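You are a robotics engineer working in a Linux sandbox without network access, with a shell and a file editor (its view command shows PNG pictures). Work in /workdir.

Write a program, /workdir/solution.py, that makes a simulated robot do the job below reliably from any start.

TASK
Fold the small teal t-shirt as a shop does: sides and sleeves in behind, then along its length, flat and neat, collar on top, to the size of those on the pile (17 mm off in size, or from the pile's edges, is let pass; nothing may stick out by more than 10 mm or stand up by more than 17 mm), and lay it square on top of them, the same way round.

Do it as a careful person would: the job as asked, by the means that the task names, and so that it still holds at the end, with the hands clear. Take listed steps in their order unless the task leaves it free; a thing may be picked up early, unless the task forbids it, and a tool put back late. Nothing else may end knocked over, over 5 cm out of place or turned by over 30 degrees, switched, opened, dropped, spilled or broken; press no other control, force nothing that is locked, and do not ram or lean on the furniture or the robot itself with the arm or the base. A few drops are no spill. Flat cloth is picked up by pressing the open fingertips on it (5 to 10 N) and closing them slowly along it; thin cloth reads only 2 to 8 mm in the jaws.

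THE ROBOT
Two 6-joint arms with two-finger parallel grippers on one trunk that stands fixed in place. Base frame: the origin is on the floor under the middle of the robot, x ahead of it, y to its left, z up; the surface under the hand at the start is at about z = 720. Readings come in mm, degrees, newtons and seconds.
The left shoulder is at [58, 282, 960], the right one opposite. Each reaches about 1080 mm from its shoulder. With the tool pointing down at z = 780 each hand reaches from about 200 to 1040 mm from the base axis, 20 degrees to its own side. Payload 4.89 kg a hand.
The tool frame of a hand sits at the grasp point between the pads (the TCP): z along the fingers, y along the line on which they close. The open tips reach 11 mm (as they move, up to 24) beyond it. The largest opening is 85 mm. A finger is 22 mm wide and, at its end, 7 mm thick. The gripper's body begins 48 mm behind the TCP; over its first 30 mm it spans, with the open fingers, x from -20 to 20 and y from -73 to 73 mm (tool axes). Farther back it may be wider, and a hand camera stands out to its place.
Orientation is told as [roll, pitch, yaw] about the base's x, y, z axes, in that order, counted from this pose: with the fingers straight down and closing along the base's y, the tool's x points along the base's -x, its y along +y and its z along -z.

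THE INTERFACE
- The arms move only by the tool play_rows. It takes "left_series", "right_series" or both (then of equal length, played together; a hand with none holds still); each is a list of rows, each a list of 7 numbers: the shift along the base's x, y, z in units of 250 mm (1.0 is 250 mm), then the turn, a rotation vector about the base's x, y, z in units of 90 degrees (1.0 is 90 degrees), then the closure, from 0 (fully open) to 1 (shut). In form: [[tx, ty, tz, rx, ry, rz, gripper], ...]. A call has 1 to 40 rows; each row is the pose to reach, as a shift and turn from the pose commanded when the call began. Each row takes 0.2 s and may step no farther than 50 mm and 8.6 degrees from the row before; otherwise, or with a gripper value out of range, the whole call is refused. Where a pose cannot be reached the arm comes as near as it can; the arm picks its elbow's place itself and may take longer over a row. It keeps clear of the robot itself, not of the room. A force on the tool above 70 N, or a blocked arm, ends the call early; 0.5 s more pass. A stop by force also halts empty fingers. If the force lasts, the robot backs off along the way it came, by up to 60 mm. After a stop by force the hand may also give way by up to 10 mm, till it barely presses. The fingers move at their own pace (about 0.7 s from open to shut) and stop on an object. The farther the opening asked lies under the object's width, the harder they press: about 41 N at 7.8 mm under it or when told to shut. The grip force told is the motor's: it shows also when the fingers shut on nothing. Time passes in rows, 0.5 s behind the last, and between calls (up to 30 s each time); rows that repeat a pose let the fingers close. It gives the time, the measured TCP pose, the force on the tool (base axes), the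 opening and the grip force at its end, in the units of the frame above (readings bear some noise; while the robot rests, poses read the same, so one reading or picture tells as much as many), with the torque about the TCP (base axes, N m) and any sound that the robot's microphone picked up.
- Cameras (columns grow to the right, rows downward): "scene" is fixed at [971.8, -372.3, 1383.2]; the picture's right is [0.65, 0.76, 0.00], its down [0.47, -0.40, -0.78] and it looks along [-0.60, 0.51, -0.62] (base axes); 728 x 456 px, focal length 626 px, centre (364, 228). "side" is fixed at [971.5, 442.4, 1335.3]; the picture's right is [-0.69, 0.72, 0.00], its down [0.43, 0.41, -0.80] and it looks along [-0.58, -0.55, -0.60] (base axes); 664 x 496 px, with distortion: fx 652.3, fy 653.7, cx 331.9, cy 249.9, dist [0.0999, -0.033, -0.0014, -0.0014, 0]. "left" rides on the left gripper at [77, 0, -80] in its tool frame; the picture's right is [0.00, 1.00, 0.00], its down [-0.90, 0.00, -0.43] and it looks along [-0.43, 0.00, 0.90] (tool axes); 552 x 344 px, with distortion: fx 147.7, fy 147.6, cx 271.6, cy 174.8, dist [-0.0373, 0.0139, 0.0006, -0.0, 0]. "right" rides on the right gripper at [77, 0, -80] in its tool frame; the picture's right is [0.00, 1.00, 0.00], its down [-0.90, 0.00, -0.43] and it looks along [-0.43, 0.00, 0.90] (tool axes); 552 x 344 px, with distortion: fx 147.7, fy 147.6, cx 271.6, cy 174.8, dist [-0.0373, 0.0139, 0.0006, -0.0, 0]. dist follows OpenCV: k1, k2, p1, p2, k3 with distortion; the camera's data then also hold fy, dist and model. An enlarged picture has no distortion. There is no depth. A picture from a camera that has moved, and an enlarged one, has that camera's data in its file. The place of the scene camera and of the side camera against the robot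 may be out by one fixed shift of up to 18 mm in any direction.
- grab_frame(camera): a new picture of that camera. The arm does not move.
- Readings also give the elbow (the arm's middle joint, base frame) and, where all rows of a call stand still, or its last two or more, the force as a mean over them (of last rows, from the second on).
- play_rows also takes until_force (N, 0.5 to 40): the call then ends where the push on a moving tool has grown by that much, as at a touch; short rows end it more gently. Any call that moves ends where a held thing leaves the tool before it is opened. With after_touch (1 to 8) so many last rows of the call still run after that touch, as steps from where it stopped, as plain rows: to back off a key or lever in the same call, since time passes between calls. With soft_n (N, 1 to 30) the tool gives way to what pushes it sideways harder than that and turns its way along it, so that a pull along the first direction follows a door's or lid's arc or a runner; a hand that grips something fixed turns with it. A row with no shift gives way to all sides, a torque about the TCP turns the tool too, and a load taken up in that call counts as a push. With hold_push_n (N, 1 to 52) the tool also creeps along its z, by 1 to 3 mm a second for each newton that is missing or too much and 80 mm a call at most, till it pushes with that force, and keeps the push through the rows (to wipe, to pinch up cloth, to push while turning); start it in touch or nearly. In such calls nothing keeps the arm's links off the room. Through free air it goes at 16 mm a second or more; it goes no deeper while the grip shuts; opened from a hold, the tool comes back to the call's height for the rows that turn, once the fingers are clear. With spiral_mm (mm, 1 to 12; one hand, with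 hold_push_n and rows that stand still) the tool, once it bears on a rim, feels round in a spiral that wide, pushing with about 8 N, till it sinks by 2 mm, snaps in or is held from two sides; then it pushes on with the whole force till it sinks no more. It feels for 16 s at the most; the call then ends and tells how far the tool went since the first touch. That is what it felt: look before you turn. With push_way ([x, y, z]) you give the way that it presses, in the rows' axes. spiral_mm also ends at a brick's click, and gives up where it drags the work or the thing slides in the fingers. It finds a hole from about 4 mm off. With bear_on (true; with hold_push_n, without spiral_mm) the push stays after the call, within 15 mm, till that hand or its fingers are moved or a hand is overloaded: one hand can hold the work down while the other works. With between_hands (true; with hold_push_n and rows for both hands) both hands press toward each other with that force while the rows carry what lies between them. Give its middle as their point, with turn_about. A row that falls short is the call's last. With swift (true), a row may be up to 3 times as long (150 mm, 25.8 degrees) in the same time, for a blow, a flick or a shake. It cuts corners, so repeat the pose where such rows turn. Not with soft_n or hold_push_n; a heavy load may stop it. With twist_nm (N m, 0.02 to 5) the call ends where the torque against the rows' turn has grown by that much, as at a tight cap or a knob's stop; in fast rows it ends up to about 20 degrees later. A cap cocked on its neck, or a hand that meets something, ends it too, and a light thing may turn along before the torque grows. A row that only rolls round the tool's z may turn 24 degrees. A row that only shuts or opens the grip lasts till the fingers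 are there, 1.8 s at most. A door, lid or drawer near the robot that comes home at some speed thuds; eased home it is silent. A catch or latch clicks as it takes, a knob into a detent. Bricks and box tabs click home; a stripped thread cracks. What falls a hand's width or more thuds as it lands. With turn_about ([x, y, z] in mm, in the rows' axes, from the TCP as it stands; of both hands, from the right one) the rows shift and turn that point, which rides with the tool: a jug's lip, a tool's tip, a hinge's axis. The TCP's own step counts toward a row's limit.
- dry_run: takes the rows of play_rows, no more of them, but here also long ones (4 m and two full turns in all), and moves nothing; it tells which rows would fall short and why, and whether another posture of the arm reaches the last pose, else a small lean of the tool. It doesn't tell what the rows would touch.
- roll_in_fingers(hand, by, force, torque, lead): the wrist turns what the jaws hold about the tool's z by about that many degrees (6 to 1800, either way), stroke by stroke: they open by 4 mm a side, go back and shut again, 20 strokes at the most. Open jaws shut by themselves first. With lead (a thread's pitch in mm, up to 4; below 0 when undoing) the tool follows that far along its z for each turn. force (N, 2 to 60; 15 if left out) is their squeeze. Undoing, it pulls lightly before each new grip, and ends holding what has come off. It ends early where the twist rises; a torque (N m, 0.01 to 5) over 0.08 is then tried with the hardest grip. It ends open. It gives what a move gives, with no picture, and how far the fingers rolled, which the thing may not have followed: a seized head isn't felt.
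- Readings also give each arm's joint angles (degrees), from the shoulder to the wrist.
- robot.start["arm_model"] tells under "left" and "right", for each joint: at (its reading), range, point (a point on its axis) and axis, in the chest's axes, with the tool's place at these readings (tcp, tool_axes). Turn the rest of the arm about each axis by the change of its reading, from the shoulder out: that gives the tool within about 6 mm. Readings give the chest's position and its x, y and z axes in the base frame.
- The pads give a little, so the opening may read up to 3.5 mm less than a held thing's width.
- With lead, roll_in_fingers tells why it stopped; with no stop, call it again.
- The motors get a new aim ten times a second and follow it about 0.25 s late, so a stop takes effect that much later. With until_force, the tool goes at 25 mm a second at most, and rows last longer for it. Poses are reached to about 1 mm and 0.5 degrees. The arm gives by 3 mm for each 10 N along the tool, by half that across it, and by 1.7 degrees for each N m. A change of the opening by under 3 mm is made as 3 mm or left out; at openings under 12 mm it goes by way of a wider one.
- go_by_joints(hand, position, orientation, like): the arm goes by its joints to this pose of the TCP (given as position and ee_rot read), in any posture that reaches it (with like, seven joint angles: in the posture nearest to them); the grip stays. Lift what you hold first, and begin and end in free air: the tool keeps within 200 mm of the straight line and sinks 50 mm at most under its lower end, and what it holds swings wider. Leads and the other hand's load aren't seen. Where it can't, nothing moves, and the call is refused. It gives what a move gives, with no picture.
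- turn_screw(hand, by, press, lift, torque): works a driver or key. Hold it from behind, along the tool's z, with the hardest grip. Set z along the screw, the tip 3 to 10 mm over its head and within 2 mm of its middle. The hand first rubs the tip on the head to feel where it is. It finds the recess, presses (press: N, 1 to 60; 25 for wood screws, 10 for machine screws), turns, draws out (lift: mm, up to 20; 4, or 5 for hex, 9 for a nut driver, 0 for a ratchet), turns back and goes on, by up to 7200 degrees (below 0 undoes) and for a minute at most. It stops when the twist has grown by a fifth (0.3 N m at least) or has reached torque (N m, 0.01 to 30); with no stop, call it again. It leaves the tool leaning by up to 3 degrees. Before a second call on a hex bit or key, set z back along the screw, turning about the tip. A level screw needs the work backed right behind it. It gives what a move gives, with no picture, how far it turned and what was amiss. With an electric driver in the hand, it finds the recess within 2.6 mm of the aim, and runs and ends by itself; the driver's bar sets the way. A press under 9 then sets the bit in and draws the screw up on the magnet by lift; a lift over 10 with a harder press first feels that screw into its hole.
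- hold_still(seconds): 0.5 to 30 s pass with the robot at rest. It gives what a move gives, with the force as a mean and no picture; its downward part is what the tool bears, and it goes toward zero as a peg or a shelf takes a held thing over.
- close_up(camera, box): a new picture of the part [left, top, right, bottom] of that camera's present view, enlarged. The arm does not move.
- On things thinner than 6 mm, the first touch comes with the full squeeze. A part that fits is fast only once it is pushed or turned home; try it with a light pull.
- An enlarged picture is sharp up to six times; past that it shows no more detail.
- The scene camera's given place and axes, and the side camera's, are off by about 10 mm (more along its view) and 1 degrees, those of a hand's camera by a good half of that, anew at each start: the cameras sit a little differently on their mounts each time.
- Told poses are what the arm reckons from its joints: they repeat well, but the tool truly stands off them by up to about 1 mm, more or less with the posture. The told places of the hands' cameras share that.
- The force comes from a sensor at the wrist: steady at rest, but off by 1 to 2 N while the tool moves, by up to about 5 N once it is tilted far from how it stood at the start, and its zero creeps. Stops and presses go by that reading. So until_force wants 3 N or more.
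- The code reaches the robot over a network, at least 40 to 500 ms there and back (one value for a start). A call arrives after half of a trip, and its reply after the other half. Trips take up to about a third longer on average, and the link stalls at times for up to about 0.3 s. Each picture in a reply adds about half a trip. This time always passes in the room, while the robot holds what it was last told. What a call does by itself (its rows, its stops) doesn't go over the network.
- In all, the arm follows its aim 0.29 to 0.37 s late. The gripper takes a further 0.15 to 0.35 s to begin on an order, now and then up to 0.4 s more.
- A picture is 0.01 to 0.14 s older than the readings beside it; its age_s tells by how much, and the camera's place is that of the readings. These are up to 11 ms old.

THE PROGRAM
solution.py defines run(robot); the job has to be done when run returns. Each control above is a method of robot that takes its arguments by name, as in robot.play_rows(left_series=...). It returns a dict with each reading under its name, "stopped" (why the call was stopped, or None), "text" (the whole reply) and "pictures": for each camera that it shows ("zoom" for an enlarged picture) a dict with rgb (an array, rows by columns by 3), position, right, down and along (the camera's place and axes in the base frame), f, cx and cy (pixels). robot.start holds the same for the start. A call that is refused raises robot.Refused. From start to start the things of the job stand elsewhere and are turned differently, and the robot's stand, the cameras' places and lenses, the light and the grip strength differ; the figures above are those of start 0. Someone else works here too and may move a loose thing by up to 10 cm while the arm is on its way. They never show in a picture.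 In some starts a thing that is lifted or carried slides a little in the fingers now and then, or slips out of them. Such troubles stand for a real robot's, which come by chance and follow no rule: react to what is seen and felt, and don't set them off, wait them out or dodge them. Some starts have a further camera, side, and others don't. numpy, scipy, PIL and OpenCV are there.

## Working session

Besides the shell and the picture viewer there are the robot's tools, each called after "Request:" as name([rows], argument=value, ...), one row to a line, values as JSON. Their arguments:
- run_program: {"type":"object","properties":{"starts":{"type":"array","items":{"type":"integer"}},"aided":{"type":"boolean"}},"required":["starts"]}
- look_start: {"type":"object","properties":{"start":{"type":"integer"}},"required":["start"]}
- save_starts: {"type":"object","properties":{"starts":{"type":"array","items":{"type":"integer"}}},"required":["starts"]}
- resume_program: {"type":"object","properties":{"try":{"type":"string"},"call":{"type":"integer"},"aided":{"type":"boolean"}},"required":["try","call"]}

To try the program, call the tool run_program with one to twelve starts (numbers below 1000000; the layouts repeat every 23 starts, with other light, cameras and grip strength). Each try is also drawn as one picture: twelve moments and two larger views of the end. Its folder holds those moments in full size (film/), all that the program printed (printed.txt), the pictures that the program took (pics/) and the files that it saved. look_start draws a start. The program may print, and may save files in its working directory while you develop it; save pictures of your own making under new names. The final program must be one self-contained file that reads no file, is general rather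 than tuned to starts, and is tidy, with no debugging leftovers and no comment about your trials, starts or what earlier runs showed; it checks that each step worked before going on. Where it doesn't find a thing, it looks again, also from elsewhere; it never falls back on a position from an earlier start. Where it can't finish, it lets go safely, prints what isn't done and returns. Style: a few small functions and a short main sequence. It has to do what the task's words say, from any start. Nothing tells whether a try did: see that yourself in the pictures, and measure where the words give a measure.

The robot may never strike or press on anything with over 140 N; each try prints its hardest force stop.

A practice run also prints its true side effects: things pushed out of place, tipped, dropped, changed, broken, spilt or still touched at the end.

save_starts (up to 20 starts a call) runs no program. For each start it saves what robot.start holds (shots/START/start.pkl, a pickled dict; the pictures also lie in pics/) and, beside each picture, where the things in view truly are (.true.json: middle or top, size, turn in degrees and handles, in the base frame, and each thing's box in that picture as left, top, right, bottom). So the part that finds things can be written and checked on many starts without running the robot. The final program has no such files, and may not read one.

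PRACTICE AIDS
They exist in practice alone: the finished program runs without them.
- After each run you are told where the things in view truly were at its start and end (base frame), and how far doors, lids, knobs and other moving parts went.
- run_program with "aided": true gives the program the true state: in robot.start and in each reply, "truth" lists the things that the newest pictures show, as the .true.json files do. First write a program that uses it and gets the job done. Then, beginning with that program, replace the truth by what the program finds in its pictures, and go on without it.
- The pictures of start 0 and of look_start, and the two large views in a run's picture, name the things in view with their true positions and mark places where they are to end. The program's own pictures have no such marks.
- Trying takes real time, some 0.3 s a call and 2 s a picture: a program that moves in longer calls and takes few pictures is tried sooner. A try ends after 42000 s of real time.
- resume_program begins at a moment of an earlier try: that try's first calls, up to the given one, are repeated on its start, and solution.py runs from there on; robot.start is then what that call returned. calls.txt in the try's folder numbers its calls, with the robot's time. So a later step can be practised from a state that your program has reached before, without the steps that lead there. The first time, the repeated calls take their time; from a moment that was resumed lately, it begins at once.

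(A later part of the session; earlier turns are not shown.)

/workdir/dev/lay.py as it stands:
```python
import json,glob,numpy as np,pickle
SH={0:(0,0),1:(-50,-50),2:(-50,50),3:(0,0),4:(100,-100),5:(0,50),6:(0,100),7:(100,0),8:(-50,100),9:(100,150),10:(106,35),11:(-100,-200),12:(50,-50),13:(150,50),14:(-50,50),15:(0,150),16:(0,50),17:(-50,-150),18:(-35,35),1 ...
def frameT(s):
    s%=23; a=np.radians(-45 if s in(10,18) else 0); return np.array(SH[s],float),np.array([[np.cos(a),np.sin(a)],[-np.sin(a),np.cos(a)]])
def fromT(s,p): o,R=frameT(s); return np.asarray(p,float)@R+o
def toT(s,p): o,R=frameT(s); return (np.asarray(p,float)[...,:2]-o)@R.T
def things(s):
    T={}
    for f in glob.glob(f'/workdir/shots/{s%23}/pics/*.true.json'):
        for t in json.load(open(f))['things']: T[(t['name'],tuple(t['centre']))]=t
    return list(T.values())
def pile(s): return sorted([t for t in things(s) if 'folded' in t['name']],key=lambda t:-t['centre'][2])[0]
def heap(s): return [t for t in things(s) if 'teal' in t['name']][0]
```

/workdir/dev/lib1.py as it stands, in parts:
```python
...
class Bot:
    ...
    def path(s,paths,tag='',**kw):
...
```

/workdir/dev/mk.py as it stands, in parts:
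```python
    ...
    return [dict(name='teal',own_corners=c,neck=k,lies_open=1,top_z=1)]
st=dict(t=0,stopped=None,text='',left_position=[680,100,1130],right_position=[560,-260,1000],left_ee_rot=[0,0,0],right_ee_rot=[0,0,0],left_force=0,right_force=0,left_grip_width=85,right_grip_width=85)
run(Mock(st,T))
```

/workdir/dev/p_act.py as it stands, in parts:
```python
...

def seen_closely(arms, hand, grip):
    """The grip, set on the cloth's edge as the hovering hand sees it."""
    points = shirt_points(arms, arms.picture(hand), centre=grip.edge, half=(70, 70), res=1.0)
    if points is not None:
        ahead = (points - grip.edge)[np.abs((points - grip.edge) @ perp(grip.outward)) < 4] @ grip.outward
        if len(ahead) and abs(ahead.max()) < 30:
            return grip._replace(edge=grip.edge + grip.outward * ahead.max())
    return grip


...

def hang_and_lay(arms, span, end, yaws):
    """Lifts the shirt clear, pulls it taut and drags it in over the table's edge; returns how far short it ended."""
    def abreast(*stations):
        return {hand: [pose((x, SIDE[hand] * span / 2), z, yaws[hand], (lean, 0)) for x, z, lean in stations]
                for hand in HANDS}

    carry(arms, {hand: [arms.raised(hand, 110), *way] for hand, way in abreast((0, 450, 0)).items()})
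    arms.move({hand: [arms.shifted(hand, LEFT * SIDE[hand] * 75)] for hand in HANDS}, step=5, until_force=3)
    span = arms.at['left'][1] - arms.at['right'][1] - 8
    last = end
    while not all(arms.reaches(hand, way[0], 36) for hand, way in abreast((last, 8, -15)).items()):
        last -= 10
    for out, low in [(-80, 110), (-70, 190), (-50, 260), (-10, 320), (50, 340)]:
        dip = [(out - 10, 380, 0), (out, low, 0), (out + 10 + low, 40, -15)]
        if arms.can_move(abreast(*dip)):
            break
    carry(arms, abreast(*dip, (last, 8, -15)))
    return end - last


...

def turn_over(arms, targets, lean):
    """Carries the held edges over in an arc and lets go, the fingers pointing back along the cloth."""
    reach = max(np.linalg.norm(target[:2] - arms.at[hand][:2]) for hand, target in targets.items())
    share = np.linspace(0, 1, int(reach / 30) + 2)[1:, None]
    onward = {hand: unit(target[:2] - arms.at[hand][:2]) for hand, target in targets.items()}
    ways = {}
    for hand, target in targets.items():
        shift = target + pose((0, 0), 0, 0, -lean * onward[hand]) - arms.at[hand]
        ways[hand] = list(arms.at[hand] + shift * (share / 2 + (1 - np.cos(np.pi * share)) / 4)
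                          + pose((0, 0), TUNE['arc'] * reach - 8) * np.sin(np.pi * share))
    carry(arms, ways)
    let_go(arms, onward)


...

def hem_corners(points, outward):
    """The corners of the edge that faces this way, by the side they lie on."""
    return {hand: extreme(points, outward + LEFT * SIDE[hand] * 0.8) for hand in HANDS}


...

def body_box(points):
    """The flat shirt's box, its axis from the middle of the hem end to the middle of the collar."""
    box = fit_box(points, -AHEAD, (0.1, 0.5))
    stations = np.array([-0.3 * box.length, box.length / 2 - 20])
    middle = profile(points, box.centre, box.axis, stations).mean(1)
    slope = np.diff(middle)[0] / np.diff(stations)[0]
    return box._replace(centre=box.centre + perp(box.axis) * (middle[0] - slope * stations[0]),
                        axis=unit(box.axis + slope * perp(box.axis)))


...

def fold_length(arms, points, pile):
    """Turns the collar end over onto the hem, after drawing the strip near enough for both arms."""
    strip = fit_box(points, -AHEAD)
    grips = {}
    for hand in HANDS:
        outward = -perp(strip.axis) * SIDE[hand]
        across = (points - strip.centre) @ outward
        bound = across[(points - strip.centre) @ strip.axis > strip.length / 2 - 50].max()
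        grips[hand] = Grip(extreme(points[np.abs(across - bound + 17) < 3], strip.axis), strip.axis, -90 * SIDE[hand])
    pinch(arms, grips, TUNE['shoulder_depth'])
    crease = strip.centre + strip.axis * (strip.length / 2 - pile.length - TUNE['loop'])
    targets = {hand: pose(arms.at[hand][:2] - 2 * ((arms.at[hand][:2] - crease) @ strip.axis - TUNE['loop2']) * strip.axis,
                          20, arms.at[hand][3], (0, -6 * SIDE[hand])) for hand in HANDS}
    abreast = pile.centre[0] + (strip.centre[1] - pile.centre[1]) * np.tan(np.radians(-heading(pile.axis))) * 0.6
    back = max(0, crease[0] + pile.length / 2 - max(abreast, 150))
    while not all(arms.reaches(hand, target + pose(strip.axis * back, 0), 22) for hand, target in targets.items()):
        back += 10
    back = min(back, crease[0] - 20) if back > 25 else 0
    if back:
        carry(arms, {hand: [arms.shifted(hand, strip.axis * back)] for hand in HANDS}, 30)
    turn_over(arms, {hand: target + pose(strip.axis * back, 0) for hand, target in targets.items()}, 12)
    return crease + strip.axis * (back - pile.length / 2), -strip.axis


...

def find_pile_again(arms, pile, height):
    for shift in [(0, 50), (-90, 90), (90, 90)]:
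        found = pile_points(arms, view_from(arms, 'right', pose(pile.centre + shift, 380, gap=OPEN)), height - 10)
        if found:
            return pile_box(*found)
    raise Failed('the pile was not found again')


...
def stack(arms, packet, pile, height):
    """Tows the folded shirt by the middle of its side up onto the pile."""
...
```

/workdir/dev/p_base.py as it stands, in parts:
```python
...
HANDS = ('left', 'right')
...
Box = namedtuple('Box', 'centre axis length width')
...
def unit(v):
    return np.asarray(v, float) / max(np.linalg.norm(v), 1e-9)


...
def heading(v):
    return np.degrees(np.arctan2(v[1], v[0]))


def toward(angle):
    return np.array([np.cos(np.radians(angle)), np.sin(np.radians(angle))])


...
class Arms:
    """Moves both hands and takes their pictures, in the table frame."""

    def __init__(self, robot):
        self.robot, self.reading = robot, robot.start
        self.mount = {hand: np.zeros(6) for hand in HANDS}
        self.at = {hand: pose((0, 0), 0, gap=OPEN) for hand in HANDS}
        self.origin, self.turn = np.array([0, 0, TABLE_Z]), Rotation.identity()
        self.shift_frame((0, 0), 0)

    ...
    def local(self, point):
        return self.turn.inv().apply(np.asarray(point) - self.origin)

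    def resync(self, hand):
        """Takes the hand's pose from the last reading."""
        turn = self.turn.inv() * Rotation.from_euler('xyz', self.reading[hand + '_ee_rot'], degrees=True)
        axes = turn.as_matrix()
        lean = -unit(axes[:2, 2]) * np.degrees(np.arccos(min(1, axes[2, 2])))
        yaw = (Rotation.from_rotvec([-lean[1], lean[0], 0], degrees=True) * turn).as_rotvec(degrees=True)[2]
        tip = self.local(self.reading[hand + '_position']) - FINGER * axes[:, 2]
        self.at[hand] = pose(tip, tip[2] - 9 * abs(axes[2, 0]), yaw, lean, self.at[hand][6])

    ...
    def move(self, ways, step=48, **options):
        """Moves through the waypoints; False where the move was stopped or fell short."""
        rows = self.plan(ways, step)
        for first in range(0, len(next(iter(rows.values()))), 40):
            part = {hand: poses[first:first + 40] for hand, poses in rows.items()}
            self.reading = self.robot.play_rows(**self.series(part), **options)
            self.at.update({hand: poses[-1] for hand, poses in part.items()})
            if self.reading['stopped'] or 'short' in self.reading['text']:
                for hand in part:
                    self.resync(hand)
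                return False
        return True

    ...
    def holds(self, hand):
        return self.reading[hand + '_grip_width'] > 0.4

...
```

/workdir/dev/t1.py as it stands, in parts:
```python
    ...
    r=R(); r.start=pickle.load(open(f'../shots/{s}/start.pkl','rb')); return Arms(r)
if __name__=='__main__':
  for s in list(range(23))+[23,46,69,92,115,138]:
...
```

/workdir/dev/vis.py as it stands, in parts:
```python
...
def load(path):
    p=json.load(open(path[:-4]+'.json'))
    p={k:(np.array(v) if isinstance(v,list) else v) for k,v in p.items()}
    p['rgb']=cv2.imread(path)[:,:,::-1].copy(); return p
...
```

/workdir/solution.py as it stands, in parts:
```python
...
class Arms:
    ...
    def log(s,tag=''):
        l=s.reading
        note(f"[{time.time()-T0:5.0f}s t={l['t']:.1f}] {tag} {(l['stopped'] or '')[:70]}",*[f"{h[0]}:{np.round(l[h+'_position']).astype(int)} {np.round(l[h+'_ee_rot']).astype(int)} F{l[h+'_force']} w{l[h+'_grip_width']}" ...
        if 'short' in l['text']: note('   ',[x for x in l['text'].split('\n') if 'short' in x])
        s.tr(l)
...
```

```bash
cd /workdir/dev; cat > mk.sh <<'E'
#!/bin/bash
cd /workdir/dev; cat p_base.py p_act.py tail.py > ../solution.py; python3 -m py_compile ../solution.py && echo built
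E
chmod +x mk.sh
cat > tail.py <<'E'


# ================================================================ dev only
import time, json, traceback, inspect
TUNE = dict(arc=0.36, hem_depth=19, sleeve_depth=24, taper=4, roll=7, shoulder_depth=20, loop=11, loop2=5, hitch=10,
            side_depth=32, side_gap=46, over=2, wall=12, settle=15, wipe=0.6, open=36)
VARIANTS = {}
_T0 = time.time()
_ARMS = []


def note(*a):
    with open('log.txt', 'a') as f:
        print(*a, file=f)


class Spy:
    def __init__(s, robot):
        s.r, s.start, s.Refused, s.n, s.last = robot, robot.start, robot.Refused, 0, None
        s.truth(robot.start)

    def truth(s, r):
        for t in r.get('truth', []) or []:
            if 'teal' in t['name'] and _ARMS:
                L = lambda p: np.round(_ARMS[0].local(p)).astype(int).tolist()
                line = f"      T {[L(p) for p in t.get('own_corners', [])]} neck {L(t['neck']) if 'neck' in t else None} open {t.get('lies_open')} top {t.get('top_z')}"
                if line != s.last:
                    note(line)
                s.last = line

    def __getattr__(s, name):
        def call(**k):
            r = getattr(s.r, name)(**k)
            s.n += 1
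            who = '>'.join(f.function for f in inspect.stack()[1:7][::-1] if f.function not in ('move', 'run', '_run', 'carry', 'picture', '<module>', '<listcomp>', '<dictcomp>'))
            if name == 'play_rows':
                a = _ARMS[0]
                keep = a.reading, dict(a.at)
                a.reading = r
                out = []
                for h in HANDS:
                    if h + '_series' in k:
                        a.resync(h)
                        out.append(f"{h[0]}{np.round(a.at[h][:6]).astype(int).tolist()} F{r[h + '_force']} w{r[h + '_grip_width']}".replace(', ', ' '))
                a.reading, a.at = keep
                note(f"{s.n} [{time.time() - _T0:.0f}s t={r['t']:.1f}] {who}", *out, (r['stopped'] or '')[:60],
                     [l[:150] for l in r['text'].split('\n') if 'short' in l] or '')
            elif name == 'dry_run':
                note(s.n, 'dry', r['text'][:130])
            else:
                note(s.n, name, k.get('camera'), who)
            s.truth(r)
            return r
        return call


_init, _run = Arms.__init__, run


def _spy_init(s, robot):
    _ARMS[:] = [s]
    _init(s, robot)


Arms.__init__ = _spy_init
_shift = Arms.shift_frame


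def _spy_shift(s, *a):
    _shift(s, *a)
    note('FRAME', json.dumps([s.origin.round(1).tolist(), round(float(s.turn.as_rotvec(degrees=True)[2]), 2),
                              {h: m.round(2).tolist() for h, m in s.mount.items()}]))


Arms.shift_frame = _spy_shift


def _tell(name):
    f = globals()[name]

    def g(*a, **k):
        r = f(*a, **k)
        with np.printoptions(precision=2, suppress=True):
            note('   =', name, str(r).replace('array', '').replace('np.float64', '')[:260])
        return r
    globals()[name] = g


for _n in ('survey', 'body_box', 'find_pile_again', 'fold_length', 'hem_corners', 'seen_closely', 'hang_and_lay'):
    _tell(_n)


def run(robot):
    key = tuple(round(x) for x in robot.start['left_position'])
    TUNE.update(VARIANTS.get(key, {}))
    note('KEY', key, TUNE)
    try:
        _run(Spy(robot))
    except Exception:
        note(traceback.format_exc())
E
cat > mock2.py <<'E'
import sys,os,pickle,numpy as np,cv2,importlib.util
from scipy.spatial.transform import Rotation as Rot
import lay
os.chdir('/tmp')
class Refused(Exception): pass
SD={'left':1,'right':-1}
def links(hand,tcp,M):
    back=M[:,2]; s=SD[hand]; base=np.array([60,420*s,960.]); wrist=tcp+242*back; d=wrist-base
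    a=np.arctan2(d[1],d[0])+s*np.arcsin(min(1,134/np.hypot(d[0],d[1])))
    f=np.array([np.cos(a),np.sin(a),0]); across=np.array([-np.sin(a),np.cos(a),0]); link=np.cross(across,back); link/=np.linalg.norm(link)
    w2=wrist-100*link; w1=w2+s*127*across; u,v=(w1-base)@f,w1[2]-960; D=np.hypot(u,v)
    b=np.arctan2(v,u)+np.arccos(np.clip((425**2+D*D-392**2)/(2*425*D),-1,1)); el=base+425*(np.cos(b)*f+[0,0,np.sin(b)]); inn=-s*across
    j6=np.degrees(np.arctan2(-link@M[:,1],link@M[:,0]))
    return [(base+138*inn,el+138*inn),(el,el+160*inn),(el+7*inn,w1),(w1,w2+20*inn),(w2-20*link,wrist),(wrist+20*back,tcp+100*back),(tcp+100*back,tcp+20*back),(tcp+100*back,tcp+85*back-80*M[:,0])],817-D,j6,D
RAD=np.array([62,66,52,50,48,45,28,18])
def pts(L): t=np.linspace(0,1,10)[:,None]; return np.array([a+(b-a)*t for a,b in L])
class Mock:
    Refused=Refused
    def __init__(s,n):
        s.n=n; s.start=pickle.load(open(f'/workdir/shots/{n%23}/start.pkl','rb')); s.t=0; s.k=0; s.warn=[]
        s.p={h:np.array(s.start[h+'_position'],float) for h in SD}; s.R={h:Rot.from_euler('xyz',s.start[h+'_ee_rot'],degrees=True) for h in SD}; s.g={h:0 for h in SD}
    def rep(s,text=''):
        r={'t':s.t,'stopped':None,'text':text,'pictures':{'zoom':{}}}
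        for h in s.p: r.update({h+'_position':s.p[h].tolist(),h+'_ee_rot':s.R[h].as_euler('xyz',degrees=True).tolist(),h+'_force':[0,0,5],h+'_grip_width':round(max(3,85*(1-s.g[h])),1)})
        return r
    def go(s,S,dry,kw):
        p0=dict(s.p); R0=dict(s.R); p=dict(p0); R=dict(R0); n=len(next(iter(S.values()))); W={}
        assert n<=40 and all(len(v)==n for v in S.values())
        def w(k,v,i): W[k]=min(W.get(k,(1e9,)),(round(v),i))
        for i in range(n if 'until_force' not in kw else min(n,2)):
            for h,v in S.items():
                q=p0[h]+np.array(v[i][:3])*250; Q=Rot.from_rotvec(np.array(v[i][3:6])*np.pi/2)*R0[h]
                if np.linalg.norm(q-p[h])>50 or np.degrees((Q*R[h].inv()).magnitude())>8.6 or not 0<=v[i][6]<=1: w('REFUSED',0,i)
                p[h],R[h]=q,Q
                if not dry: s.g[h]=v[i][6]
            L={h:links(h,p[h],R[h].as_matrix()) for h in SD}; P={h:pts(L[h][0]) for h in SD}
            for h in S:
                if L[h][1]<1: w('short '+h,L[h][1],i)
                if L[h][3]<125: w('short near '+h,L[h][3],i)
                if abs(L[h][2])>172: w('J6 '+h,-abs(L[h][2]),i)
                T=lay.toT(s.n,P[h]); c=np.where(T[...,0]>385-RAD[:,None],T[...,1]+560-RAD[:,None],1e3)
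                if c.min()<20: w(f'wall {h} {c.min(1).argmin()}',c.min(),i)
                c=P[h][3:,:,0]-130-RAD[3:,None]+1e3*(np.abs(P[h][3:,:,1])>300)
                if c.min()<20: w('chest '+h,c.min(),i)
            D=np.linalg.norm(P['left'][:,None,:,None]-P['right'][None,:,None,:],axis=4).min((2,3))-RAD[:,None]-RAD[None]
            if D.min()<18: w('arms%d%d'%np.unravel_index(D.argmin(),D.shape),D.min(),i)
        if not dry:
            s.p,s.R=p,R; s.t+=n*.2+.5
            if W:
                import inspect
                s.warn.append((s.k,'>'.join(f.function for f in inspect.stack()[3:8][::-1] if f.function not in('move','carry','run','_run','g','call')),W))
        return W
    def play_rows(s,left_series=None,right_series=None,**kw):
        s.k+=1; s.go({h:v for h,v in(('left',left_series),('right',right_series)) if v},False,kw); return s.rep()
    def dry_run(s,left_series=None,right_series=None):
        s.k+=1; W=s.go({h:v for h,v in(('left',left_series),('right',right_series)) if v},True,{})
        return s.rep('short' if any(k.startswith(('short','chest')) or k.startswith('arms') and v[0]<5 for k,v in W.items()) else '')
    def close_up(s,camera,box): s.k+=1; return s.rep()
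    def grab_frame(s,camera): s.k+=1; return s.rep()
    def hold_still(s,seconds): s.k+=1; return s.rep()
OUT=np.array([(158,0),(158,250),(198,242),(243,325),(125,385),(50,425),(0,415)],float); OUT=np.vstack([OUT,(OUT*[-1,1])[::-1][1:]])
def fill(poly,res=2):
    lo=poly.min(0)-4; m=np.zeros(((np.ptp(poly,axis=0)+8)/res).astype(int)[::-1],np.uint8); cv2.fillPoly(m,[((poly-lo)/res).round().astype(np.int32)],1)
    return np.argwhere(m)[:,::-1]*res+lo
TPL=fill(OUT)
def setup(n):
    spec=importlib.util.spec_from_file_location('sol','/workdir/solution.py'); S=importlib.util.module_from_spec(spec); spec.loader.exec_module(S)
    m=Mock(n); hp=lay.heap(n); pl=lay.pile(n); st={'pts':fill(np.array(hp['corners'])[:,:2]),'lays':0}
    A=lambda:S._ARMS[0]
    loc=lambda p:A().local(np.c_[p,np.zeros(len(p))])[:,:2]
    glo=lambda p:(A().turn.apply(np.c_[p,np.zeros(len(p))])+A().origin)[:,:2]
    def shirt_points(arms,picture,z=6,centre=(250,0),half=(480,640),res=2):
        p=loc(st['pts']); p=p[(np.abs(p-centre)<half).all(1)]; return p if len(p)>50 else None
    def find_edge(arms,pictures,heap):
        h=lay.toT(n,glo(heap[None])[0]); e=loc(np.array([lay.fromT(n,(430,h[1])),lay.fromT(n,(530,h[1]))])); return e[0],S.heading(e[1]-e[0])
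    def pile():
        c=loc(np.array(pl['corners'])[:,:2]); ax=S.unit(max(c[1]-c[0],c[2]-c[1],key=np.linalg.norm)); return S.Box(c.mean(0),ax*np.sign(ax[0]),229,189)
    S.shirt_points=shirt_points; S.find_edge=find_edge; S.calibrate=lambda *a:None; S.find_pile=lambda *a:(pile(),62); S.pile_points=lambda *a:[1]; S.pile_box=lambda *a:pile()
    S.left_bound=lambda arms,*a:loc(np.array([lay.fromT(n,(600,404))]))[0,1]
    def wrap(name,f):
        g0=getattr(S,name); setattr(S,name,lambda *a,**k:f(g0,*a,**k))
    def laid(f,arms,*a,**k):
        r=f(arms,*a,**k); st['lays']+=1; x=arms.at['left'][0]
        st['pts']=glo(np.c_[x+15-TPL[:,1],TPL[:,0]] if abs(arms.at['left'][3]-arms.at['right'][3])<90 else np.c_[x-390+TPL[:,1],TPL[:,0]]); return r
    wrap('hang_and_lay',laid)
    def dragged(f,arms,d): r=f(arms,d); st['pts']=glo(loc(st['pts'])+[d,0]); return r
    wrap('drag_on',dragged)
    def carried(f,arms,ways,*a,**k):
        import inspect
        h=list(ways)[0]; a0=arms.at[h][:2].copy(); r=f(arms,ways,*a,**k)
        if any(x.function=='fold_length' for x in inspect.stack()[1:3]): st['pts']=glo(loc(st['pts'])+arms.at[h][:2]-a0)
        return r
    wrap('carry',carried)
    def turned(f,arms,targets,*a,**k):
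        h=list(targets)[0]; a0=arms.at[h][:2].copy(); b=targets[h][:2]; r=f(arms,targets,*a,**k); p=loc(st['pts']); nrm=S.unit(a0-b); d=(p-(a0+b)/2)@nrm
        st['pts']=glo(p-2*np.maximum(d,0)[:,None]*nrm); return r
    wrap('turn_over',turned)
    return S,m,st,loc
if __name__=='__main__':
    for n in map(int,sys.argv[1:]):
        if os.path.exists('log.txt'): os.remove('log.txt')
        S,m,st,loc=setup(n); S.run(m); log=open('log.txt').read()
        print('==',n,'t %.0f calls %d'%(m.t,m.k),'origin',lay.toT(n,S._ARMS[0].origin).round(),'packet',np.ptp(loc(st['pts']),axis=0).round(),log[log.index('Traceback'):][-500:] if 'Traceback' in log else '')
        for w in m.warn: print('  ',*w)
E
./mk.sh; python3 mock2.py 0; cut -c1-200 /tmp/log.txt
```

```text
built
== 0 t 9 calls 12 origin [430.  22.] packet [168. 212.] dge=find_edge; S.calibrate=lambda *a:None; S.find_pile=lambda *a:(pile(),62); S.pile_points=lambda *a:[1]; S.pile_box=lambda *a:pile()
                                                                                                           ~~~~^^
  File "/workdir/dev/mock2.py", line 77, in pile
    c=loc(np.array(pl['corners'])[:,:2]); ax=S.unit(max(c[1]-c[0],c[2]-c[1],key=np.linalg.norm)); return S.Box(c.mean(0),ax*np.sign(ax[0]),229,189)
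                   ~~^^^^^^^^^^^
KeyError: 'corners'


KEY (547, 277, 1068) {'arc': 0.36, 'hem_depth': 19, 'sleeve_depth': 24, 'taper': 4, 'roll': 7, 'shoulder_depth': 20, 'loop': 11, 'loop2': 5, 'hitch': 10, 'side_depth': 32, 'side_gap': 46, 'over': 2, '
FRAME [[0.0, 0.0, 720.0], 0.0, {"left": [0.0, 0.0, 0.0, 0.0, 0.0, 0.0], "right": [0.0, 0.0, 0.0, 0.0, 0.0, 0.0]}]
FRAME [[430.0, 22.2, 720.0], 0.0, {"left": [0.0, 0.0, 0.0, 0.0, 0.0, 0.0], "right": [0.0, 0.0, 0.0, 0.0, 0.0, 0.0]}]
1 [0s t=1.3] g>survey l[206 215 385 0 0 0] F[0 0 5] w85.0 r[206 -215 385 0 0 0] F[0 0 5] w85.0  
2 close_up left g>survey
3 close_up right g>survey
4 [0s t=4.0] g>survey l[266 190 330 -75 0 0] F[0 0 5] w85.0 r[266 -190 330 75 0 0] F[0 0 5] w85.0  
5 close_up left g>survey
6 close_up right g>survey
7 [0s t=6.9] g>survey l[266 230 260 0 14 0] F[0 0 5] w85.0 r[266 -230 260 0 14 0] F[0 0 5] w85.0  
8 close_up left g>survey
9 close_up right g>survey
10 [0s t=9.4] g>survey l[266 250 340 65 0 0] F[0 0 5] w85.0 r[266 -250 340 -65 0 0] F[0 0 5] w85.0  
11 close_up left g>survey
12 close_up right g>survey
FRAME [[430.0, 22.2, 720.0], 0.0, {"left": [0.0, 0.0, 0.0, 0.0, 0.0, 0.0], "right": [0.0, 0.0, 0.0, 0.0, 0.0, 0.0]}]
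Traceback (most recent call last):
  File "/workdir/solution.py", line 812, in run
    _run(Spy(robot))
    ~~~~^^^^^^^^^^^^
  File "/workdir/solution.py", line 702, in run
    heap, pile, height = survey(arms)
                         ~~~~~~^^^^^^
  File "/workdir/solution.py", line 796, in g
    r = f(*a, **k)
  File "/workdir/solution.py", line 439, in survey
    found = find_pile(arms, pictures)
  File "/workdir/dev/mock2.py", line 78, in <lambda>
    S.shirt_points=shirt_points; S.find_edge=find_edge; S.calibrate=lambda *a:None; S.find_pile=lambda *a:(pile(),62); S.pile_points=lambda *a:[1]; S.pile_box=lambda *a:pile()
                                                                                                           ~~~~^^
  File "/workdir/dev/mock2.py", line 77, in pile
    c=loc(np.array(pl['corners'])[:,:2]); ax=S.unit(max(c[1]-c[0],c[2]-c[1],key=np.linalg.norm)); return S.Box(c.mean(0),ax*np.sign(ax[0]),229,189)
                   ~~^^^^^^^^^^^
KeyError: 'corners'
```

```bash
cd /workdir/dev; python3 -c "
import lay
for s in (0,1,10): print(lay.pile(s)); 
print(lay.heap(0))"
```

```text
{'name': 'folded t-shirt', 'centre': [754.0, -290.0, 772.0], 'size': [189.0, 229.0, 21.0], 'yaw': -97.0, 'tilt': 0, 'foot_top_z': [762.0, 782.0], 'box': [45, 171, 132, 231]}
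{'name': 'folded t-shirt', 'centre': [555.0, -304.0, 772.0], 'size': [189.0, 229.0, 21.0], 'yaw': -93.0, 'tilt': 0, 'foot_top_z': [762.0, 782.0], 'box': [-65, 12, 36, 137]}
{'name': 'folded t-shirt', 'centre': [419.0, -681.0, 772.0], 'size': [189.0, 229.0, 21.0], 'yaw': -126.0, 'tilt': 0, 'foot_top_z': [762.0, 782.0], 'box': [-66, 8, 2, 134]}
{'name': 'small teal t-shirt', 'centre': [700.0, 25.0, 746.0], 'corners': [[603.0, 90.0, 725.0], [618.0, -33.0, 751.0], [771.0, -91.0, 727.0], [764.0, 120.0, 728.0]], 'top_z': 793.0, 'own_corners': [[716.0, 13.0, 721.0], [699.0, 78.0, 721.0], [688.0, 119.0, 725.0], [743.0, -65.0, 721.0]], 'lies_open': 0.24, 'neck': [732.0, 135.0, 721.0], 'box': [158, 154, 238, 206]}
```

```bash
cd /workdir/dev; python3 - <<'E'
import re
s=open('mock2.py').read()
s=s.replace("c=loc(np.array(pl['corners'])[:,:2]); ax=S.unit(max(c[1]-c[0],c[2]-c[1],key=np.linalg.norm)); return S.Box(c.mean(0),ax*np.sign(ax[0]),229,189)",
"c=loc(np.array([pl['centre'][:2],pl['centre'][:2]+S.toward(pl['yaw']+90)])); ax=c[1]-c[0]; return S.Box(c[0],ax*np.sign(ax[0]),229,189)")
open('mock2.py','w').write(s)
s=open('tail.py').read()
s=s.replace("('move', 'run',","('g', 'move', 'run',")
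open('tail.py','w').write(s)
E
./mk.sh; python3 mock2.py 0; cut -c1-170 /tmp/log.txt | tail -n +16 | sed 's/F\[0 0 5\] //g'
```

```text
built
== 0 t 146 calls 96 origin [430.  93.] packet [233. 207.] 
   21 hang_and_lay><lambda>>carried {'short right': (-10, 20)}
   29 hang_and_lay><lambda>>carried {'short right': (-15, 1)}
   32 hang_and_lay><lambda>>carried {'short right': (-10, 20)}
   33 open_up>lay_out>let_go {'short right': (-37, 3)}
   34 look>view_from {'short right': (-36, 0), 'arms54': (-27, 13)}
   36 turn_by_hem>pinch {'arms54': (-54, 2), 'arms75': (-58, 5), 'arms74': (-14, 7)}
   40 turn_by_hem><lambda>>carried {'arms75': (-21, 5), 'arms74': (-8, 6), 'arms55': (14, 7)}
   41 turn_by_hem>view_from {'arms54': (-60, 7), 'arms53': (-80, 6), 'arms42': (-52, 10), 'arms52': (-69, 11)}
   43 turn_by_hem>pinch {'arms52': (-52, 0)}
   47 turn_by_hem><lambda>>carried {'arms52': (-67, 7), 'arms42': (-45, 11), 'arms23': (-9, 16), 'arms44': (-93, 23), 'arms43': (-95, 22)}
   48 hang_and_lay><lambda>>carried {'arms44': (-95, 1)}
   49 <lambda>>laid>hang_and_lay {'arms44': (-96, 1)}
   55 hang_and_lay><lambda>>carried {'arms44': (-95, 10), 'short right': (-74, 13), 'short left': (-17, 14)}
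   56 turn_by_hem>lay_out>let_go {'short left': (-38, 4), 'short right': (-73, 0), 'arms44': (-88, 0)}
   57 look>view_from {'short left': (-37, 0), 'short right': (-71, 0), 'arms44': (-78, 1), 'arms45': (-90, 3), 'arms54': (-62, 6)}
   59 fold_side>pinch {'arms54': (-90, 2), 'arms57': (14, 5)}
   63 turn_over><lambda>>carried {'arms57': (-3, 3), 'arms27': (17, 7)}
   65 look>view_from {'arms27': (-22, 2), 'arms52': (-24, 3), 'arms53': (-65, 4), 'arms43': (-93, 5), 'arms33': (-55, 6), 'arms54': (-31, 7)}
   67 fold_side>pinch {'arms54': (-65, 2)}
   71 turn_over><lambda>>carried {'arms75': (-9, 3), 'arms73': (12, 5), 'arms72': (-4, 6), 'short right': (-38, 8)}
   72 <lambda>>turned>turn_over>let_go {'short right': (-70, 3), 'arms72': (8, 3)}
   73 look>view_from {'short right': (-70, 0), 'arms72': (-66, 4), 'arms73': (-54, 5), 'arms53': (-26, 8), 'arms54': (-31, 10)}
   75 fold_length>pinch {'arms54': (-31, 0), 'arms53': (-69, 5), 'arms52': (-92, 7), 'arms42': (-92, 10), 'arms33': (-97, 12)}
   78 fold_length>pinch {'arms33': (-96, 0)}
   79 fold_length>pinch {'arms33': (-95, 0)}
   80 fold_length><lambda>>carried {'arms33': (-95, 0)}
   81 turn_over><lambda>>carried {'arms33': (-94, 0), 'short right': (-89, 12), 'short left': (-41, 17), 'arms42': (-93, 12), 'arms43': (-94, 13), 'arms34': (-83, 17)}
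   82 <lambda>>turned>turn_over>let_go {'short left': (-53, 4), 'short right': (-85, 0), 'arms34': (-83, 0)}
   83 find_pile_again>view_from {'short left': (-53, 0), 'short right': (-83, 0), 'arms34': (-90, 2), 'arms44': (-84, 3), 'arms45': (-83, 4), 'arms55': (-73, 5)}
   85 look>view_from {'short right': (-107, 8), 'arms57': (-18, 5), 'arms43': (-81, 7), 'arms54': (-86, 8)}
   87 stack>pinch {'short right': (-107, 0), 'arms54': (-86, 0), 'arms53': (-79, 1), 'arms63': (-21, 5)}
   89 stack>pinch {'short right': (-20, 0), 'arms63': (-20, 0)}
   90 stack>pinch {'short right': (-16, 0), 'arms63': (5, 2)}
   91 stack><lambda>>carried {'short right': (-11, 0), 'arms63': (1, 0)}
FRAME [[430.0, 22.2, 720.0], 0.0, {"left": [0.0, 0.0, 0.0, 0.0, 0.0, 0.0], "right": [0.0, 0.0, 0.0, 0.0, 0.0, 0.0]}]
FRAME [[430.0, 92.7, 720.0], 0.0, {"left": [0.0, 0.0, 0.0, 0.0, 0.0, 0.0], "right": [0.0, 0.0, 0.0, 0.0, 0.0, 0.0]}]
   = survey (([266.11, -70.59]), Box(centre=([ 324.  , -382.75]), axis=([ 0.99, -0.12]), length=229, width=189), 62)
13 [0s t=12.1] look>view_from l[266 -71 330 0 0 0] w85.0 r[250 -320 300 0 0 0] w85.0  
14 close_up left look>view_from
15 [0s t=16.6] open_up>take_heap>pinch l[189 -15 111 -47 0 0] w45.0 r[325 -161 111 133 0 0] w45.0  
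16 [0s t=18.1] open_up>take_heap>pinch l[189 -15 1 -47 0 0] w45.0 r[325 -161 1 133 0 0] w45.0  
17 [0s t=19.2] open_up>take_heap>pinch l[189 -15 17 -47 0 0] w3 r[325 -161 17 133 0 0] w3  
18 [0s t=22.1] hang_and_lay><lambda>>carried l[0 99 450 -90 0 0] w3 r[0 -99 450 90 0 0] w3  
19 [0s t=25.6] open_up><lambda>>laid>hang_and_lay l[0 109 450 -90 0 0] w3 r[0 -109 450 90 0 0] w3  
20 dry 
21 [0s t=30.3] hang_and_lay><lambda>>carried l[400 105 8 -90 -15 0] w3 r[400 -105 8 90 -15 0] w3  
   = hang_and_lay 0
22 [0s t=31.6] open_up>let_go l[430 105 78 -90 -15 0] w44.0  
23 [0s t=35.1] open_up>look>view_from l[230 135 385 0 0 0] w85.0  
24 close_up left open_up>look>view_from
25 [0s t=37.2] open_up>pinch l[288 138 111 0 0 0] w40.0  
26 close_up left open_up>pinch>seen_closely
   = seen_closely Grip(edge=([288., 219.]), outward=([0., 1.]), yaw=0)
27 [0s t=38.7] open_up>pinch l[288 146 1 0 0 0] w40.0  
28 [0s t=39.8] open_up>pinch l[288 146 17 0 0 0] w3  
29 [0s t=43.3] hang_and_lay><lambda>>carried l[0 100 450 -90 0 0] w3 r[0 -100 450 90 0 0] w3  
30 [0s t=46.8] lay_out><lambda>>laid>hang_and_lay l[0 110 450 -90 0 0] w3 r[0 -110 450 90 0 0] w3  
31 dry 
32 [0s t=51.5] hang_and_lay><lambda>>carried l[400 106 8 -90 -15 0] w3 r[400 -106 8 90 -15 0] w3  
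   = hang_and_lay 0
33 [1s t=52.8] open_up>lay_out>let_go l[430 106 78 -90 -15 0] w44.0 r[430 -106 78 90 -14 0] w44.0  
34 [1s t=56.3] look>view_from l[220 -130 385 0 0 0] w85.0 r[250 -190 300 0 0 0] w85.0  
35 close_up left look>view_from
   = hem_corners {'left': ([ 10., 157.]), 'right': ([  10., -159.])}
36 [1s t=59.6] turn_by_hem>pinch l[250 190 300 0 0 0] w85.0 r[13 271 111 90 0 0] w32.0  
37 close_up right turn_by_hem>pinch>seen_closely
   = seen_closely Grip(edge=([ 10., 141.]), outward=([-1.,  0.]), yaw=90)
38 [1s t=61.1] turn_by_hem>pinch r[13 271 1 90 0 0] w32.0  
39 [1s t=62.2] turn_by_hem>pinch r[13 271 17 90 0 0] w3  
40 [1s t=65.3] turn_by_hem><lambda>>carried r[239 -9 120 5 0 0] w3  
41 [1s t=68.6] turn_by_hem>view_from l[10 -289 150 90 0 0] w32.0  
42 close_up left turn_by_hem>view_from
43 [1s t=69.7] turn_by_hem>pinch l[13 -273 111 90 0 0] w32.0  
44 close_up left turn_by_hem>pinch>seen_closely
   = seen_closely Grip(edge=([  10., -143.]), outward=([-1.,  0.]), yaw=90)
45 [1s t=71.2] turn_by_hem>pinch l[13 -273 1 90 0 0] w32.0  
46 [1s t=72.3] turn_by_hem>pinch l[13 -273 17 90 0 0] w3  
47 [1s t=77.8] turn_by_hem><lambda>>carried l[126 -156 450 -90 0 0] w3 r[126 -126 450 -90 0 0] w3  
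48 [1s t=79.5] hang_and_lay><lambda>>carried l[0 -10 450 -90 0 0] w3 r[0 10 450 -90 0 0] w3  
49 [1s t=83.0] lay_out><lambda>>laid>hang_and_lay l[0 0 450 -90 0 0] w3 r[0 0 450 -90 0 0] w3  
50 dry short
51 dry short
52 dry short
53 dry short
54 dry short
55 [1s t=86.5] hang_and_lay><lambda>>carried l[440 -4 8 -90 -15 0] w3 r[440 4 8 -90 -10 2] w3  
   = hang_and_lay 0
56 [1s t=88.0] turn_by_hem>lay_out>let_go l[470 -4 78 -90 -12 0] w44.0 r[470 4 78 -90 -4 4] w44.0  
57 [1s t=91.3] look>view_from l[240 -195 385 0 0 0] w85.0 r[250 -125 300 0 0 0] w85.0  
58 close_up left look>view_from
   = body_box Box(centre=([243.,  -1.]), axis=([-1., -0.]), length=(427.0), width=(318.0))
59 [1s t=93.8] fold_side>pinch l[131 40 111 0 0 0] w32.0 r[250 -125 300 0 0 0] w85.0  
60 close_up left fold_side>pinch>seen_closely
   = seen_closely Grip(edge=([131., 243.]), outward=([-0.,  1.]), yaw=0)
61 [1s t=95.3] fold_side>pinch l[131 40 1 0 0 0] w32.0  
62 [1s t=96.4] fold_side>pinch l[131 40 17 0 0 0] w3  
63 [1s t=98.9] turned>turn_over><lambda>>carried l[112 -233 14 -8 1 20] w3  
64 [1s t=100.2] fold_side><lambda>>turned>turn_over>let_go l[110 -263 84 -8 1 20] w36.0  
65 [1s t=102.5] look>view_from l[240 -195 385 0 0 0] w85.0 r[250 -125 300 0 0 0] w85.0  
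66 close_up left look>view_from
67 [1s t=104.8] fold_side>pinch l[250 125 300 0 0 0] w85.0 r[131 -40 111 0 0 0] w32.0  
68 close_up right fold_side>pinch>seen_closely
   = seen_closely Grip(edge=([ 131., -243.]), outward=([ 0., -1.]), yaw=0)
69 [1s t=106.3] fold_side>pinch r[131 -40 1 0 0 0] w32.0  
70 [1s t=107.4] fold_side>pinch r[131 -40 17 0 0 0] w3  
71 [1s t=109.7] turned>turn_over><lambda>>carried r[112 229 20 8 1 -20] w3  
72 [1s t=111.0] fold_side><lambda>>turned>turn_over>let_go r[110 259 90 8 1 -20] w36.0  
73 [1s t=113.9] look>view_from l[240 -195 385 0 0 0] w85.0 r[250 -125 300 0 0 0] w85.0  
74 close_up left look>view_from
75 [1s t=117.2] fold_length>pinch l[53 -112 111 -90 0 0] w32.0 r[53 110 111 90 0 0] w32.0  
76 close_up left fold_length>pinch>seen_closely
   = seen_closely Grip(edge=([47., 83.]), outward=([-1., -0.]), yaw=-90)
77 close_up right fold_length>pinch>seen_closely
   = seen_closely Grip(edge=([ 49., -85.]), outward=([-1., -0.]), yaw=90)
78 [1s t=118.7] fold_length>pinch l[51 -112 1 -90 0 0] w32.0 r[53 110 1 90 0 0] w32.0  
79 [1s t=119.8] fold_length>pinch l[51 -112 17 -90 0 0] w3 r[53 110 17 90 0 0] w3  
80 [1s t=120.7] fold_length><lambda>>carried l[19 -112 17 -90 0 0] w3 r[21 110 17 90 0 0] w3  
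81 [1s t=124.8] turned>turn_over><lambda>>carried l[446 -112 20 -90 -12 -6] w3 r[444 110 20 90 -4 10] w3  
82 [2s t=126.3] fold_length><lambda>>turned>turn_over>let_go l[476 -112 90 -90 -8 -7] w36.0 r[474 110 90 90 3 14] w36.0  
   = fold_length (([352.12,  -1.  ]), ([1., 0.]))
83 [2s t=129.6] find_pile_again>view_from l[250 125 300 0 0 0] w85.0 r[324 -138 380 0 0 0] w85.0  
84 close_up right find_pile_again>view_from
   = find_pile_again Box(centre=([ 324.  , -382.75]), axis=([ 0.99, -0.12]), length=229, width=189)
85 [2s t=132.1] look>view_from l[250 125 300 0 0 0] w85.0 r[352 194 300 0 6 4] w85.0  
86 close_up right look>view_from
87 [2s t=134.0] stack>pinch l[250 125 300 0 0 0] w85.0 r[339 106 111 0 0 0] w46.0  
88 close_up right stack>pinch>seen_closely
   = seen_closely Grip(edge=([339.42, -97.41]), outward=([ 0., -1.]), yaw=0)
89 [2s t=135.5] stack>pinch r[339 107 1 0 0 0] w46.0  
90 [2s t=136.6] stack>pinch r[339 107 17 0 0 0] w3  
91 [2s t=141.5] stack><lambda>>carried r[303 -275 88 -7 -1 -12] w3  
92 close_up right stack
93 [2s t=142.8] stack r[303 -275 80 -7 -1 -12] w3  
94 [2s t=144.1] stack>let_go r[301 -293 150 -7 -1 -12] w36.0  
95 [2s t=146.2] look>view_from l[250 125 300 0 0 0] w85.0 r[324 -138 368 0 0 0] w85.0  
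96 close_up right look>view_from
```

```bash
cd /workdir/dev; python3 - <<'E'
s=open('mock2.py').read()
s=s.replace("min(n,2)","min(n,5)").replace("False,kw); return s.rep()","False,kw); return dict(s.rep(),stopped='force' if 'until_force' in kw else None)")
s=s.replace("'_run','g','call')","'_run','g','call','<lambda>','carried','laid','turned')")
open('mock2.py','w').write(s)
s=open('tail.py').read()
s=s.replace("('g', 'move', 'run',","('g', '<lambda>', 'carried', 'laid', 'turned', 'move', 'run',")
open('tail.py','w').write(s)
E
./mk.sh; python3 mock2.py 0; cut -c1-170 /tmp/log.txt | tail -n +40 | grep -v close_up | grep -v seen_closely| sed 's/F\[0 0 5\] //g'
```

```text
built
== 0 t 148 calls 92 origin [430.  93.] packet [233. 207.] 
32 [0s t=51.7] hang_and_lay l[400 186 8 -90 -15 0] w3 r[400 -186 8 90 -15 0] w3  
   = hang_and_lay 0
33 [0s t=53.0] open_up>lay_out>let_go l[430 186 78 -90 -15 0] w44.0 r[430 -186 78 90 -10 2] w44.0  
34 [0s t=56.5] look>view_from l[220 0 385 0 0 0] w85.0 r[250 -320 300 0 0 0] w85.0  
   = hem_corners {'left': ([ 10., 157.]), 'right': ([  10., -159.])}
36 [0s t=59.8] turn_by_hem>pinch l[250 320 300 0 0 0] w85.0 r[13 141 111 90 0 0] w32.0  
38 [0s t=61.3] turn_by_hem>pinch r[13 141 1 90 0 0] w32.0  
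39 [1s t=62.4] turn_by_hem>pinch r[13 141 17 90 0 0] w3  
40 [1s t=65.5] turn_by_hem r[239 -139 120 5 0 0] w3  
41 [1s t=68.8] turn_by_hem>view_from l[10 -159 150 90 0 0] w32.0  
43 [1s t=69.9] turn_by_hem>pinch l[13 -143 111 90 0 0] w32.0  
45 [1s t=71.4] turn_by_hem>pinch l[13 -143 1 90 0 0] w32.0  
46 [1s t=72.5] turn_by_hem>pinch l[13 -143 17 90 0 0] w3  
47 [1s t=78.0] turn_by_hem l[126 -26 450 -90 0 0] w3 r[126 -256 450 -90 0 0] w3  
48 [1s t=79.7] hang_and_lay l[0 120 450 -90 0 0] w3 r[0 -120 450 -90 0 0] w3  
49 [1s t=83.2] lay_out>hang_and_lay l[0 145 450 -90 0 0] w3 r[0 -145 450 -90 0 0] w3 force 
50 dry 
51 [1s t=88.1] hang_and_lay l[440 141 8 -90 -15 0] w3 r[440 -141 8 -90 -7 4] w3  
   = hang_and_lay 0
52 [1s t=89.6] turn_by_hem>lay_out>let_go l[470 141 78 -90 -10 -1] w44.0 r[470 -141 78 -90 0 7] w44.0  
53 [1s t=92.9] look>view_from l[240 0 385 0 0 0] w85.0 r[250 -320 300 0 0 0] w85.0  
   = body_box Box(centre=([243.,  -1.]), axis=([-1., -0.]), length=(427.0), width=(318.0))
55 [1s t=95.4] fold_side>pinch l[131 235 111 0 0 0] w32.0 r[250 -320 300 0 0 0] w85.0  
57 [1s t=96.9] fold_side>pinch l[131 235 1 0 0 0] w32.0  
58 [1s t=98.0] fold_side>pinch l[131 235 17 0 0 0] w3  
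59 [1s t=100.5] turn_over l[112 -38 14 -8 1 20] w3  
60 [1s t=101.8] fold_side>turn_over>let_go l[110 -68 84 -8 1 20] w36.0  
61 [1s t=104.1] look>view_from l[240 0 385 0 0 0] w85.0 r[250 -320 300 0 0 0] w85.0  
63 [1s t=106.4] fold_side>pinch l[250 320 300 0 0 0] w85.0 r[131 -235 111 0 0 0] w32.0  
65 [1s t=107.9] fold_side>pinch r[131 -235 1 0 0 0] w32.0  
66 [1s t=109.0] fold_side>pinch r[131 -235 17 0 0 0] w3  
67 [1s t=111.3] turn_over r[112 34 20 8 1 -20] w3  
68 [1s t=112.6] fold_side>turn_over>let_go r[110 64 90 8 1 -20] w36.0  
69 [1s t=115.5] look>view_from l[240 0 385 0 0 0] w85.0 r[250 -320 300 0 0 0] w85.0  
71 [1s t=118.8] fold_length>pinch l[53 83 111 -90 0 0] w32.0 r[53 -85 111 90 0 0] w32.0  
74 [1s t=120.3] fold_length>pinch l[51 83 1 -90 0 0] w32.0 r[53 -85 1 90 0 0] w32.0  
75 [1s t=121.4] fold_length>pinch l[51 83 17 -90 0 0] w3 r[53 -85 17 90 0 0] w3  
76 [1s t=122.3] fold_length l[19 83 17 -90 0 0] w3 r[21 -85 17 90 0 0] w3  
77 [1s t=126.4] turn_over l[446 83 20 -90 -12 -6] w3 r[444 -85 20 90 -4 10] w3  
78 [1s t=127.9] fold_length>turn_over>let_go l[476 83 90 -90 -8 -7] w36.0 r[474 -85 90 90 3 14] w36.0  
   = fold_length (([352.12,  -1.  ]), ([1., 0.]))
79 [1s t=131.2] find_pile_again>view_from l[250 320 300 0 0 0] w85.0 r[324 -333 380 0 0 0] w85.0  
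   = find_pile_again Box(centre=([ 324.  , -382.75]), axis=([ 0.99, -0.12]), length=229, width=189)
81 [1s t=133.7] look>view_from l[250 320 300 0 0 0] w85.0 r[352 -1 300 0 6 4] w85.0  
83 [1s t=135.6] stack>pinch l[250 320 300 0 0 0] w85.0 r[339 -89 111 0 0 0] w46.0  
85 [1s t=137.1] stack>pinch r[339 -88 1 0 0 0] w46.0  
86 [1s t=138.2] stack>pinch r[339 -88 17 0 0 0] w3  
87 [1s t=143.1] stack r[303 -470 88 -7 -1 -12] w3  
89 [1s t=144.4] stack r[303 -470 73 -7 -1 -12] w3 force 
90 [1s t=145.7] stack>let_go r[301 -488 143 -7 -1 -12] w36.0  
91 [1s t=147.8] look>view_from l[250 320 300 0 0 0] w85.0 r[324 -333 360 0 0 0] w85.0  
```

```bash
cd /workdir/dev; python3 mock2.py $(seq 1 22) 2>&1 | cut -c1-230
```

```text
== 1 t 146 calls 98 origin [430. 121.] packet [233. 207.] 
   15 open_up>take_heap>pinch {'arms43': (17, 21)}
   16 open_up>take_heap>pinch {'arms43': (17, 0)}
   17 open_up>take_heap>pinch {'arms43': (17, 0)}
   18 hang_and_lay {'arms43': (17, 0)}
   82 fold_length {'chest left': (-46, 6), 'chest right': (-25, 6)}
   83 turn_over {'chest left': (-30, 0), 'chest right': (-8, 0)}
== 2 t 146 calls 97 origin [430.  80.] packet [233. 207.] 
   81 fold_length {'chest left': (-39, 5), 'chest right': (-2, 5)}
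   82 turn_over {'chest left': (-21, 0), 'chest right': (14, 0)}
== 3 t 148 calls 92 origin [430.  79.] packet [233. 207.] 
== 4 t 149 calls 92 origin [430. 134.] packet [233. 207.] 
   41 turn_by_hem>view_from {'arms53': (14, 10), 'arms54': (12, 11)}
   43 turn_by_hem>pinch {'arms44': (17, 1)}
== 5 t 149 calls 91 origin [430. 134.] packet [233. 207.] 
== 6 t 150 calls 92 origin [430. 134.] packet [233. 207.] 
== 7 t 151 calls 92 origin [430. 134.] packet [233. 207.] 
== 8 t 148 calls 93 origin [430. 108.] packet [233. 207.] 
   88 stack {'wall right 1': (3, 21)}
   90 <module>>stack {'wall right 1': (3, 0)}
   91 stack>let_go {'wall right 1': (-5, 2), 'wall right 2': (18, 3)}
   92 look>view_from {'wall right 2': (18, 0)}
== 9 t 154 calls 92 origin [430. 110.] packet [233. 207.] 
   87 stack {'wall right 2': (9, 20)}
   89 <module>>stack {'wall right 2': (9, 0)}
   90 stack>let_go {'wall right 2': (-2, 3)}
   91 look>view_from {'wall right 2': (-2, 0)}
== 10 t 183 calls 113 origin [430. 101.] packet [233. 207.] 
== 11 t 143 calls 104 origin [430. 134.] packet [233. 207.] 
== 12 t 149 calls 92 origin [430. 107.] packet [233. 207.] 
   15 open_up>take_heap>pinch {'arms43': (-1, 20)}
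   16 open_up>take_heap>pinch {'arms43': (7, 0)}
   17 open_up>take_heap>pinch {'arms43': (7, 0)}
   18 hang_and_lay {'arms43': (-1, 3)}
   41 turn_by_hem>view_from {'arms53': (17, 10), 'arms54': (16, 11)}
== 13 t 154 calls 92 origin [430. 134.] packet [233. 207.] 
== 14 t 147 calls 97 origin [430.  98.] packet [233. 207.] 
   81 fold_length {'chest left': (-93, 7), 'chest right': (-49, 7), 'short near left': (102, 7)}
   82 turn_over {'chest left': (-75, 0), 'chest right': (-32, 0)}
== 15 t 152 calls 92 origin [430. 134.] packet [233. 207.] 
   15 open_up>take_heap>pinch {'arms43': (-15, 20)}
   16 open_up>take_heap>pinch {'arms43': (-10, 0)}
   17 open_up>take_heap>pinch {'arms43': (-9, 0)}
   18 hang_and_lay {'arms43': (-11, 2)}
   76 fold_length {'short near left': (60, 7), 'chest right': (3, 7)}
   77 turn_over {'short near left': (99, 0), 'chest right': (20, 0)}
   87 stack {'wall right 1': (-5, 20)}
   89 <module>>stack {'wall right 1': (-5, 0)}
   90 stack>let_go {'wall right 1': (-13, 2), 'wall right 2': (13, 3)}
   91 look>view_from {'wall right 2': (13, 0)}
== 16 t 149 calls 92 origin [430. 134.] packet [233. 207.] 
   76 fold_length {'chest left': (-25, 6), 'chest right': (19, 6)}
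   77 turn_over {'chest left': (-6, 0)}
== 17 t 144 calls 97 origin [430. 134.] packet [233. 207.] 
   15 open_up>take_heap>pinch {'arms43': (13, 21)}
   16 open_up>take_heap>pinch {'arms43': (13, 0)}
   17 open_up>take_heap>pinch {'arms43': (13, 0)}
   18 hang_and_lay {'arms43': (12, 2)}
   45 turn_by_hem>view_from {'arms35': (16, 10), 'arms45': (15, 11)}
== 18 t 149 calls 104 origin [430. 134.] packet [233. 207.] 
   18 hang_and_lay {'chest right': (-2, 11)}
   19 hang_and_lay {'chest right': (-21, 4)}
   25 hang_and_lay {'chest right': (-6, 0)}
   33 hang_and_lay {'chest right': (-51, 15)}
   34 hang_and_lay {'chest right': (-67, 4)}
   40 hang_and_lay {'chest right': (-51, 0)}
   49 turn_by_hem>view_from {'chest left': (17, 12), 'arms30': (7, 12)}
   51 turn_by_hem>pinch {'chest left': (17, 0), 'arms30': (7, 0)}
   53 turn_by_hem>pinch {'arms30': (17, 1)}
   54 turn_by_hem>pinch {'arms30': (17, 2)}
   55 turn_by_hem {'arms70': (-2, 4)}
   56 hang_and_lay {'chest right': (-20, 3)}
   57 hang_and_lay {'chest right': (-37, 4)}
   63 hang_and_lay {'chest right': (-21, 0)}
   71 turn_over {'arms30': (16, 9)}
   72 turn_over>let_go {'arms30': (-10, 2)}
   73 look>view_from {'arms30': (-8, 0)}
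   77 fold_side>pinch {'short near right': (67, 3)}
   78 fold_side>pinch {'short near right': (67, 0)}
   79 turn_over {'short near right': (112, 0)}
   88 fold_length {'chest right': (-33, 3)}
   89 turn_over {'chest right': (-24, 0)}
== 19 t 147 calls 92 origin [430. 100.] packet [233. 207.] 
   41 turn_by_hem>view_from {'arms35': (13, 10), 'arms45': (11, 11)}
   43 turn_by_hem>pinch {'arms44': (16, 1)}
== 20 t 152 calls 92 origin [430. 134.] packet [233. 207.] 
== 21 t 145 calls 98 origin [430. 127.] packet [233. 207.] 
== 22 t 149 calls 92 origin [430.  83.] packet [233. 207.] 
   41 turn_by_hem>view_from {'arms53': (15, 10), 'arms54': (13, 11)}
   43 turn_by_hem>pinch {'arms44': (18, 1)}
   76 fold_length {'chest left': (17, 7)}
```

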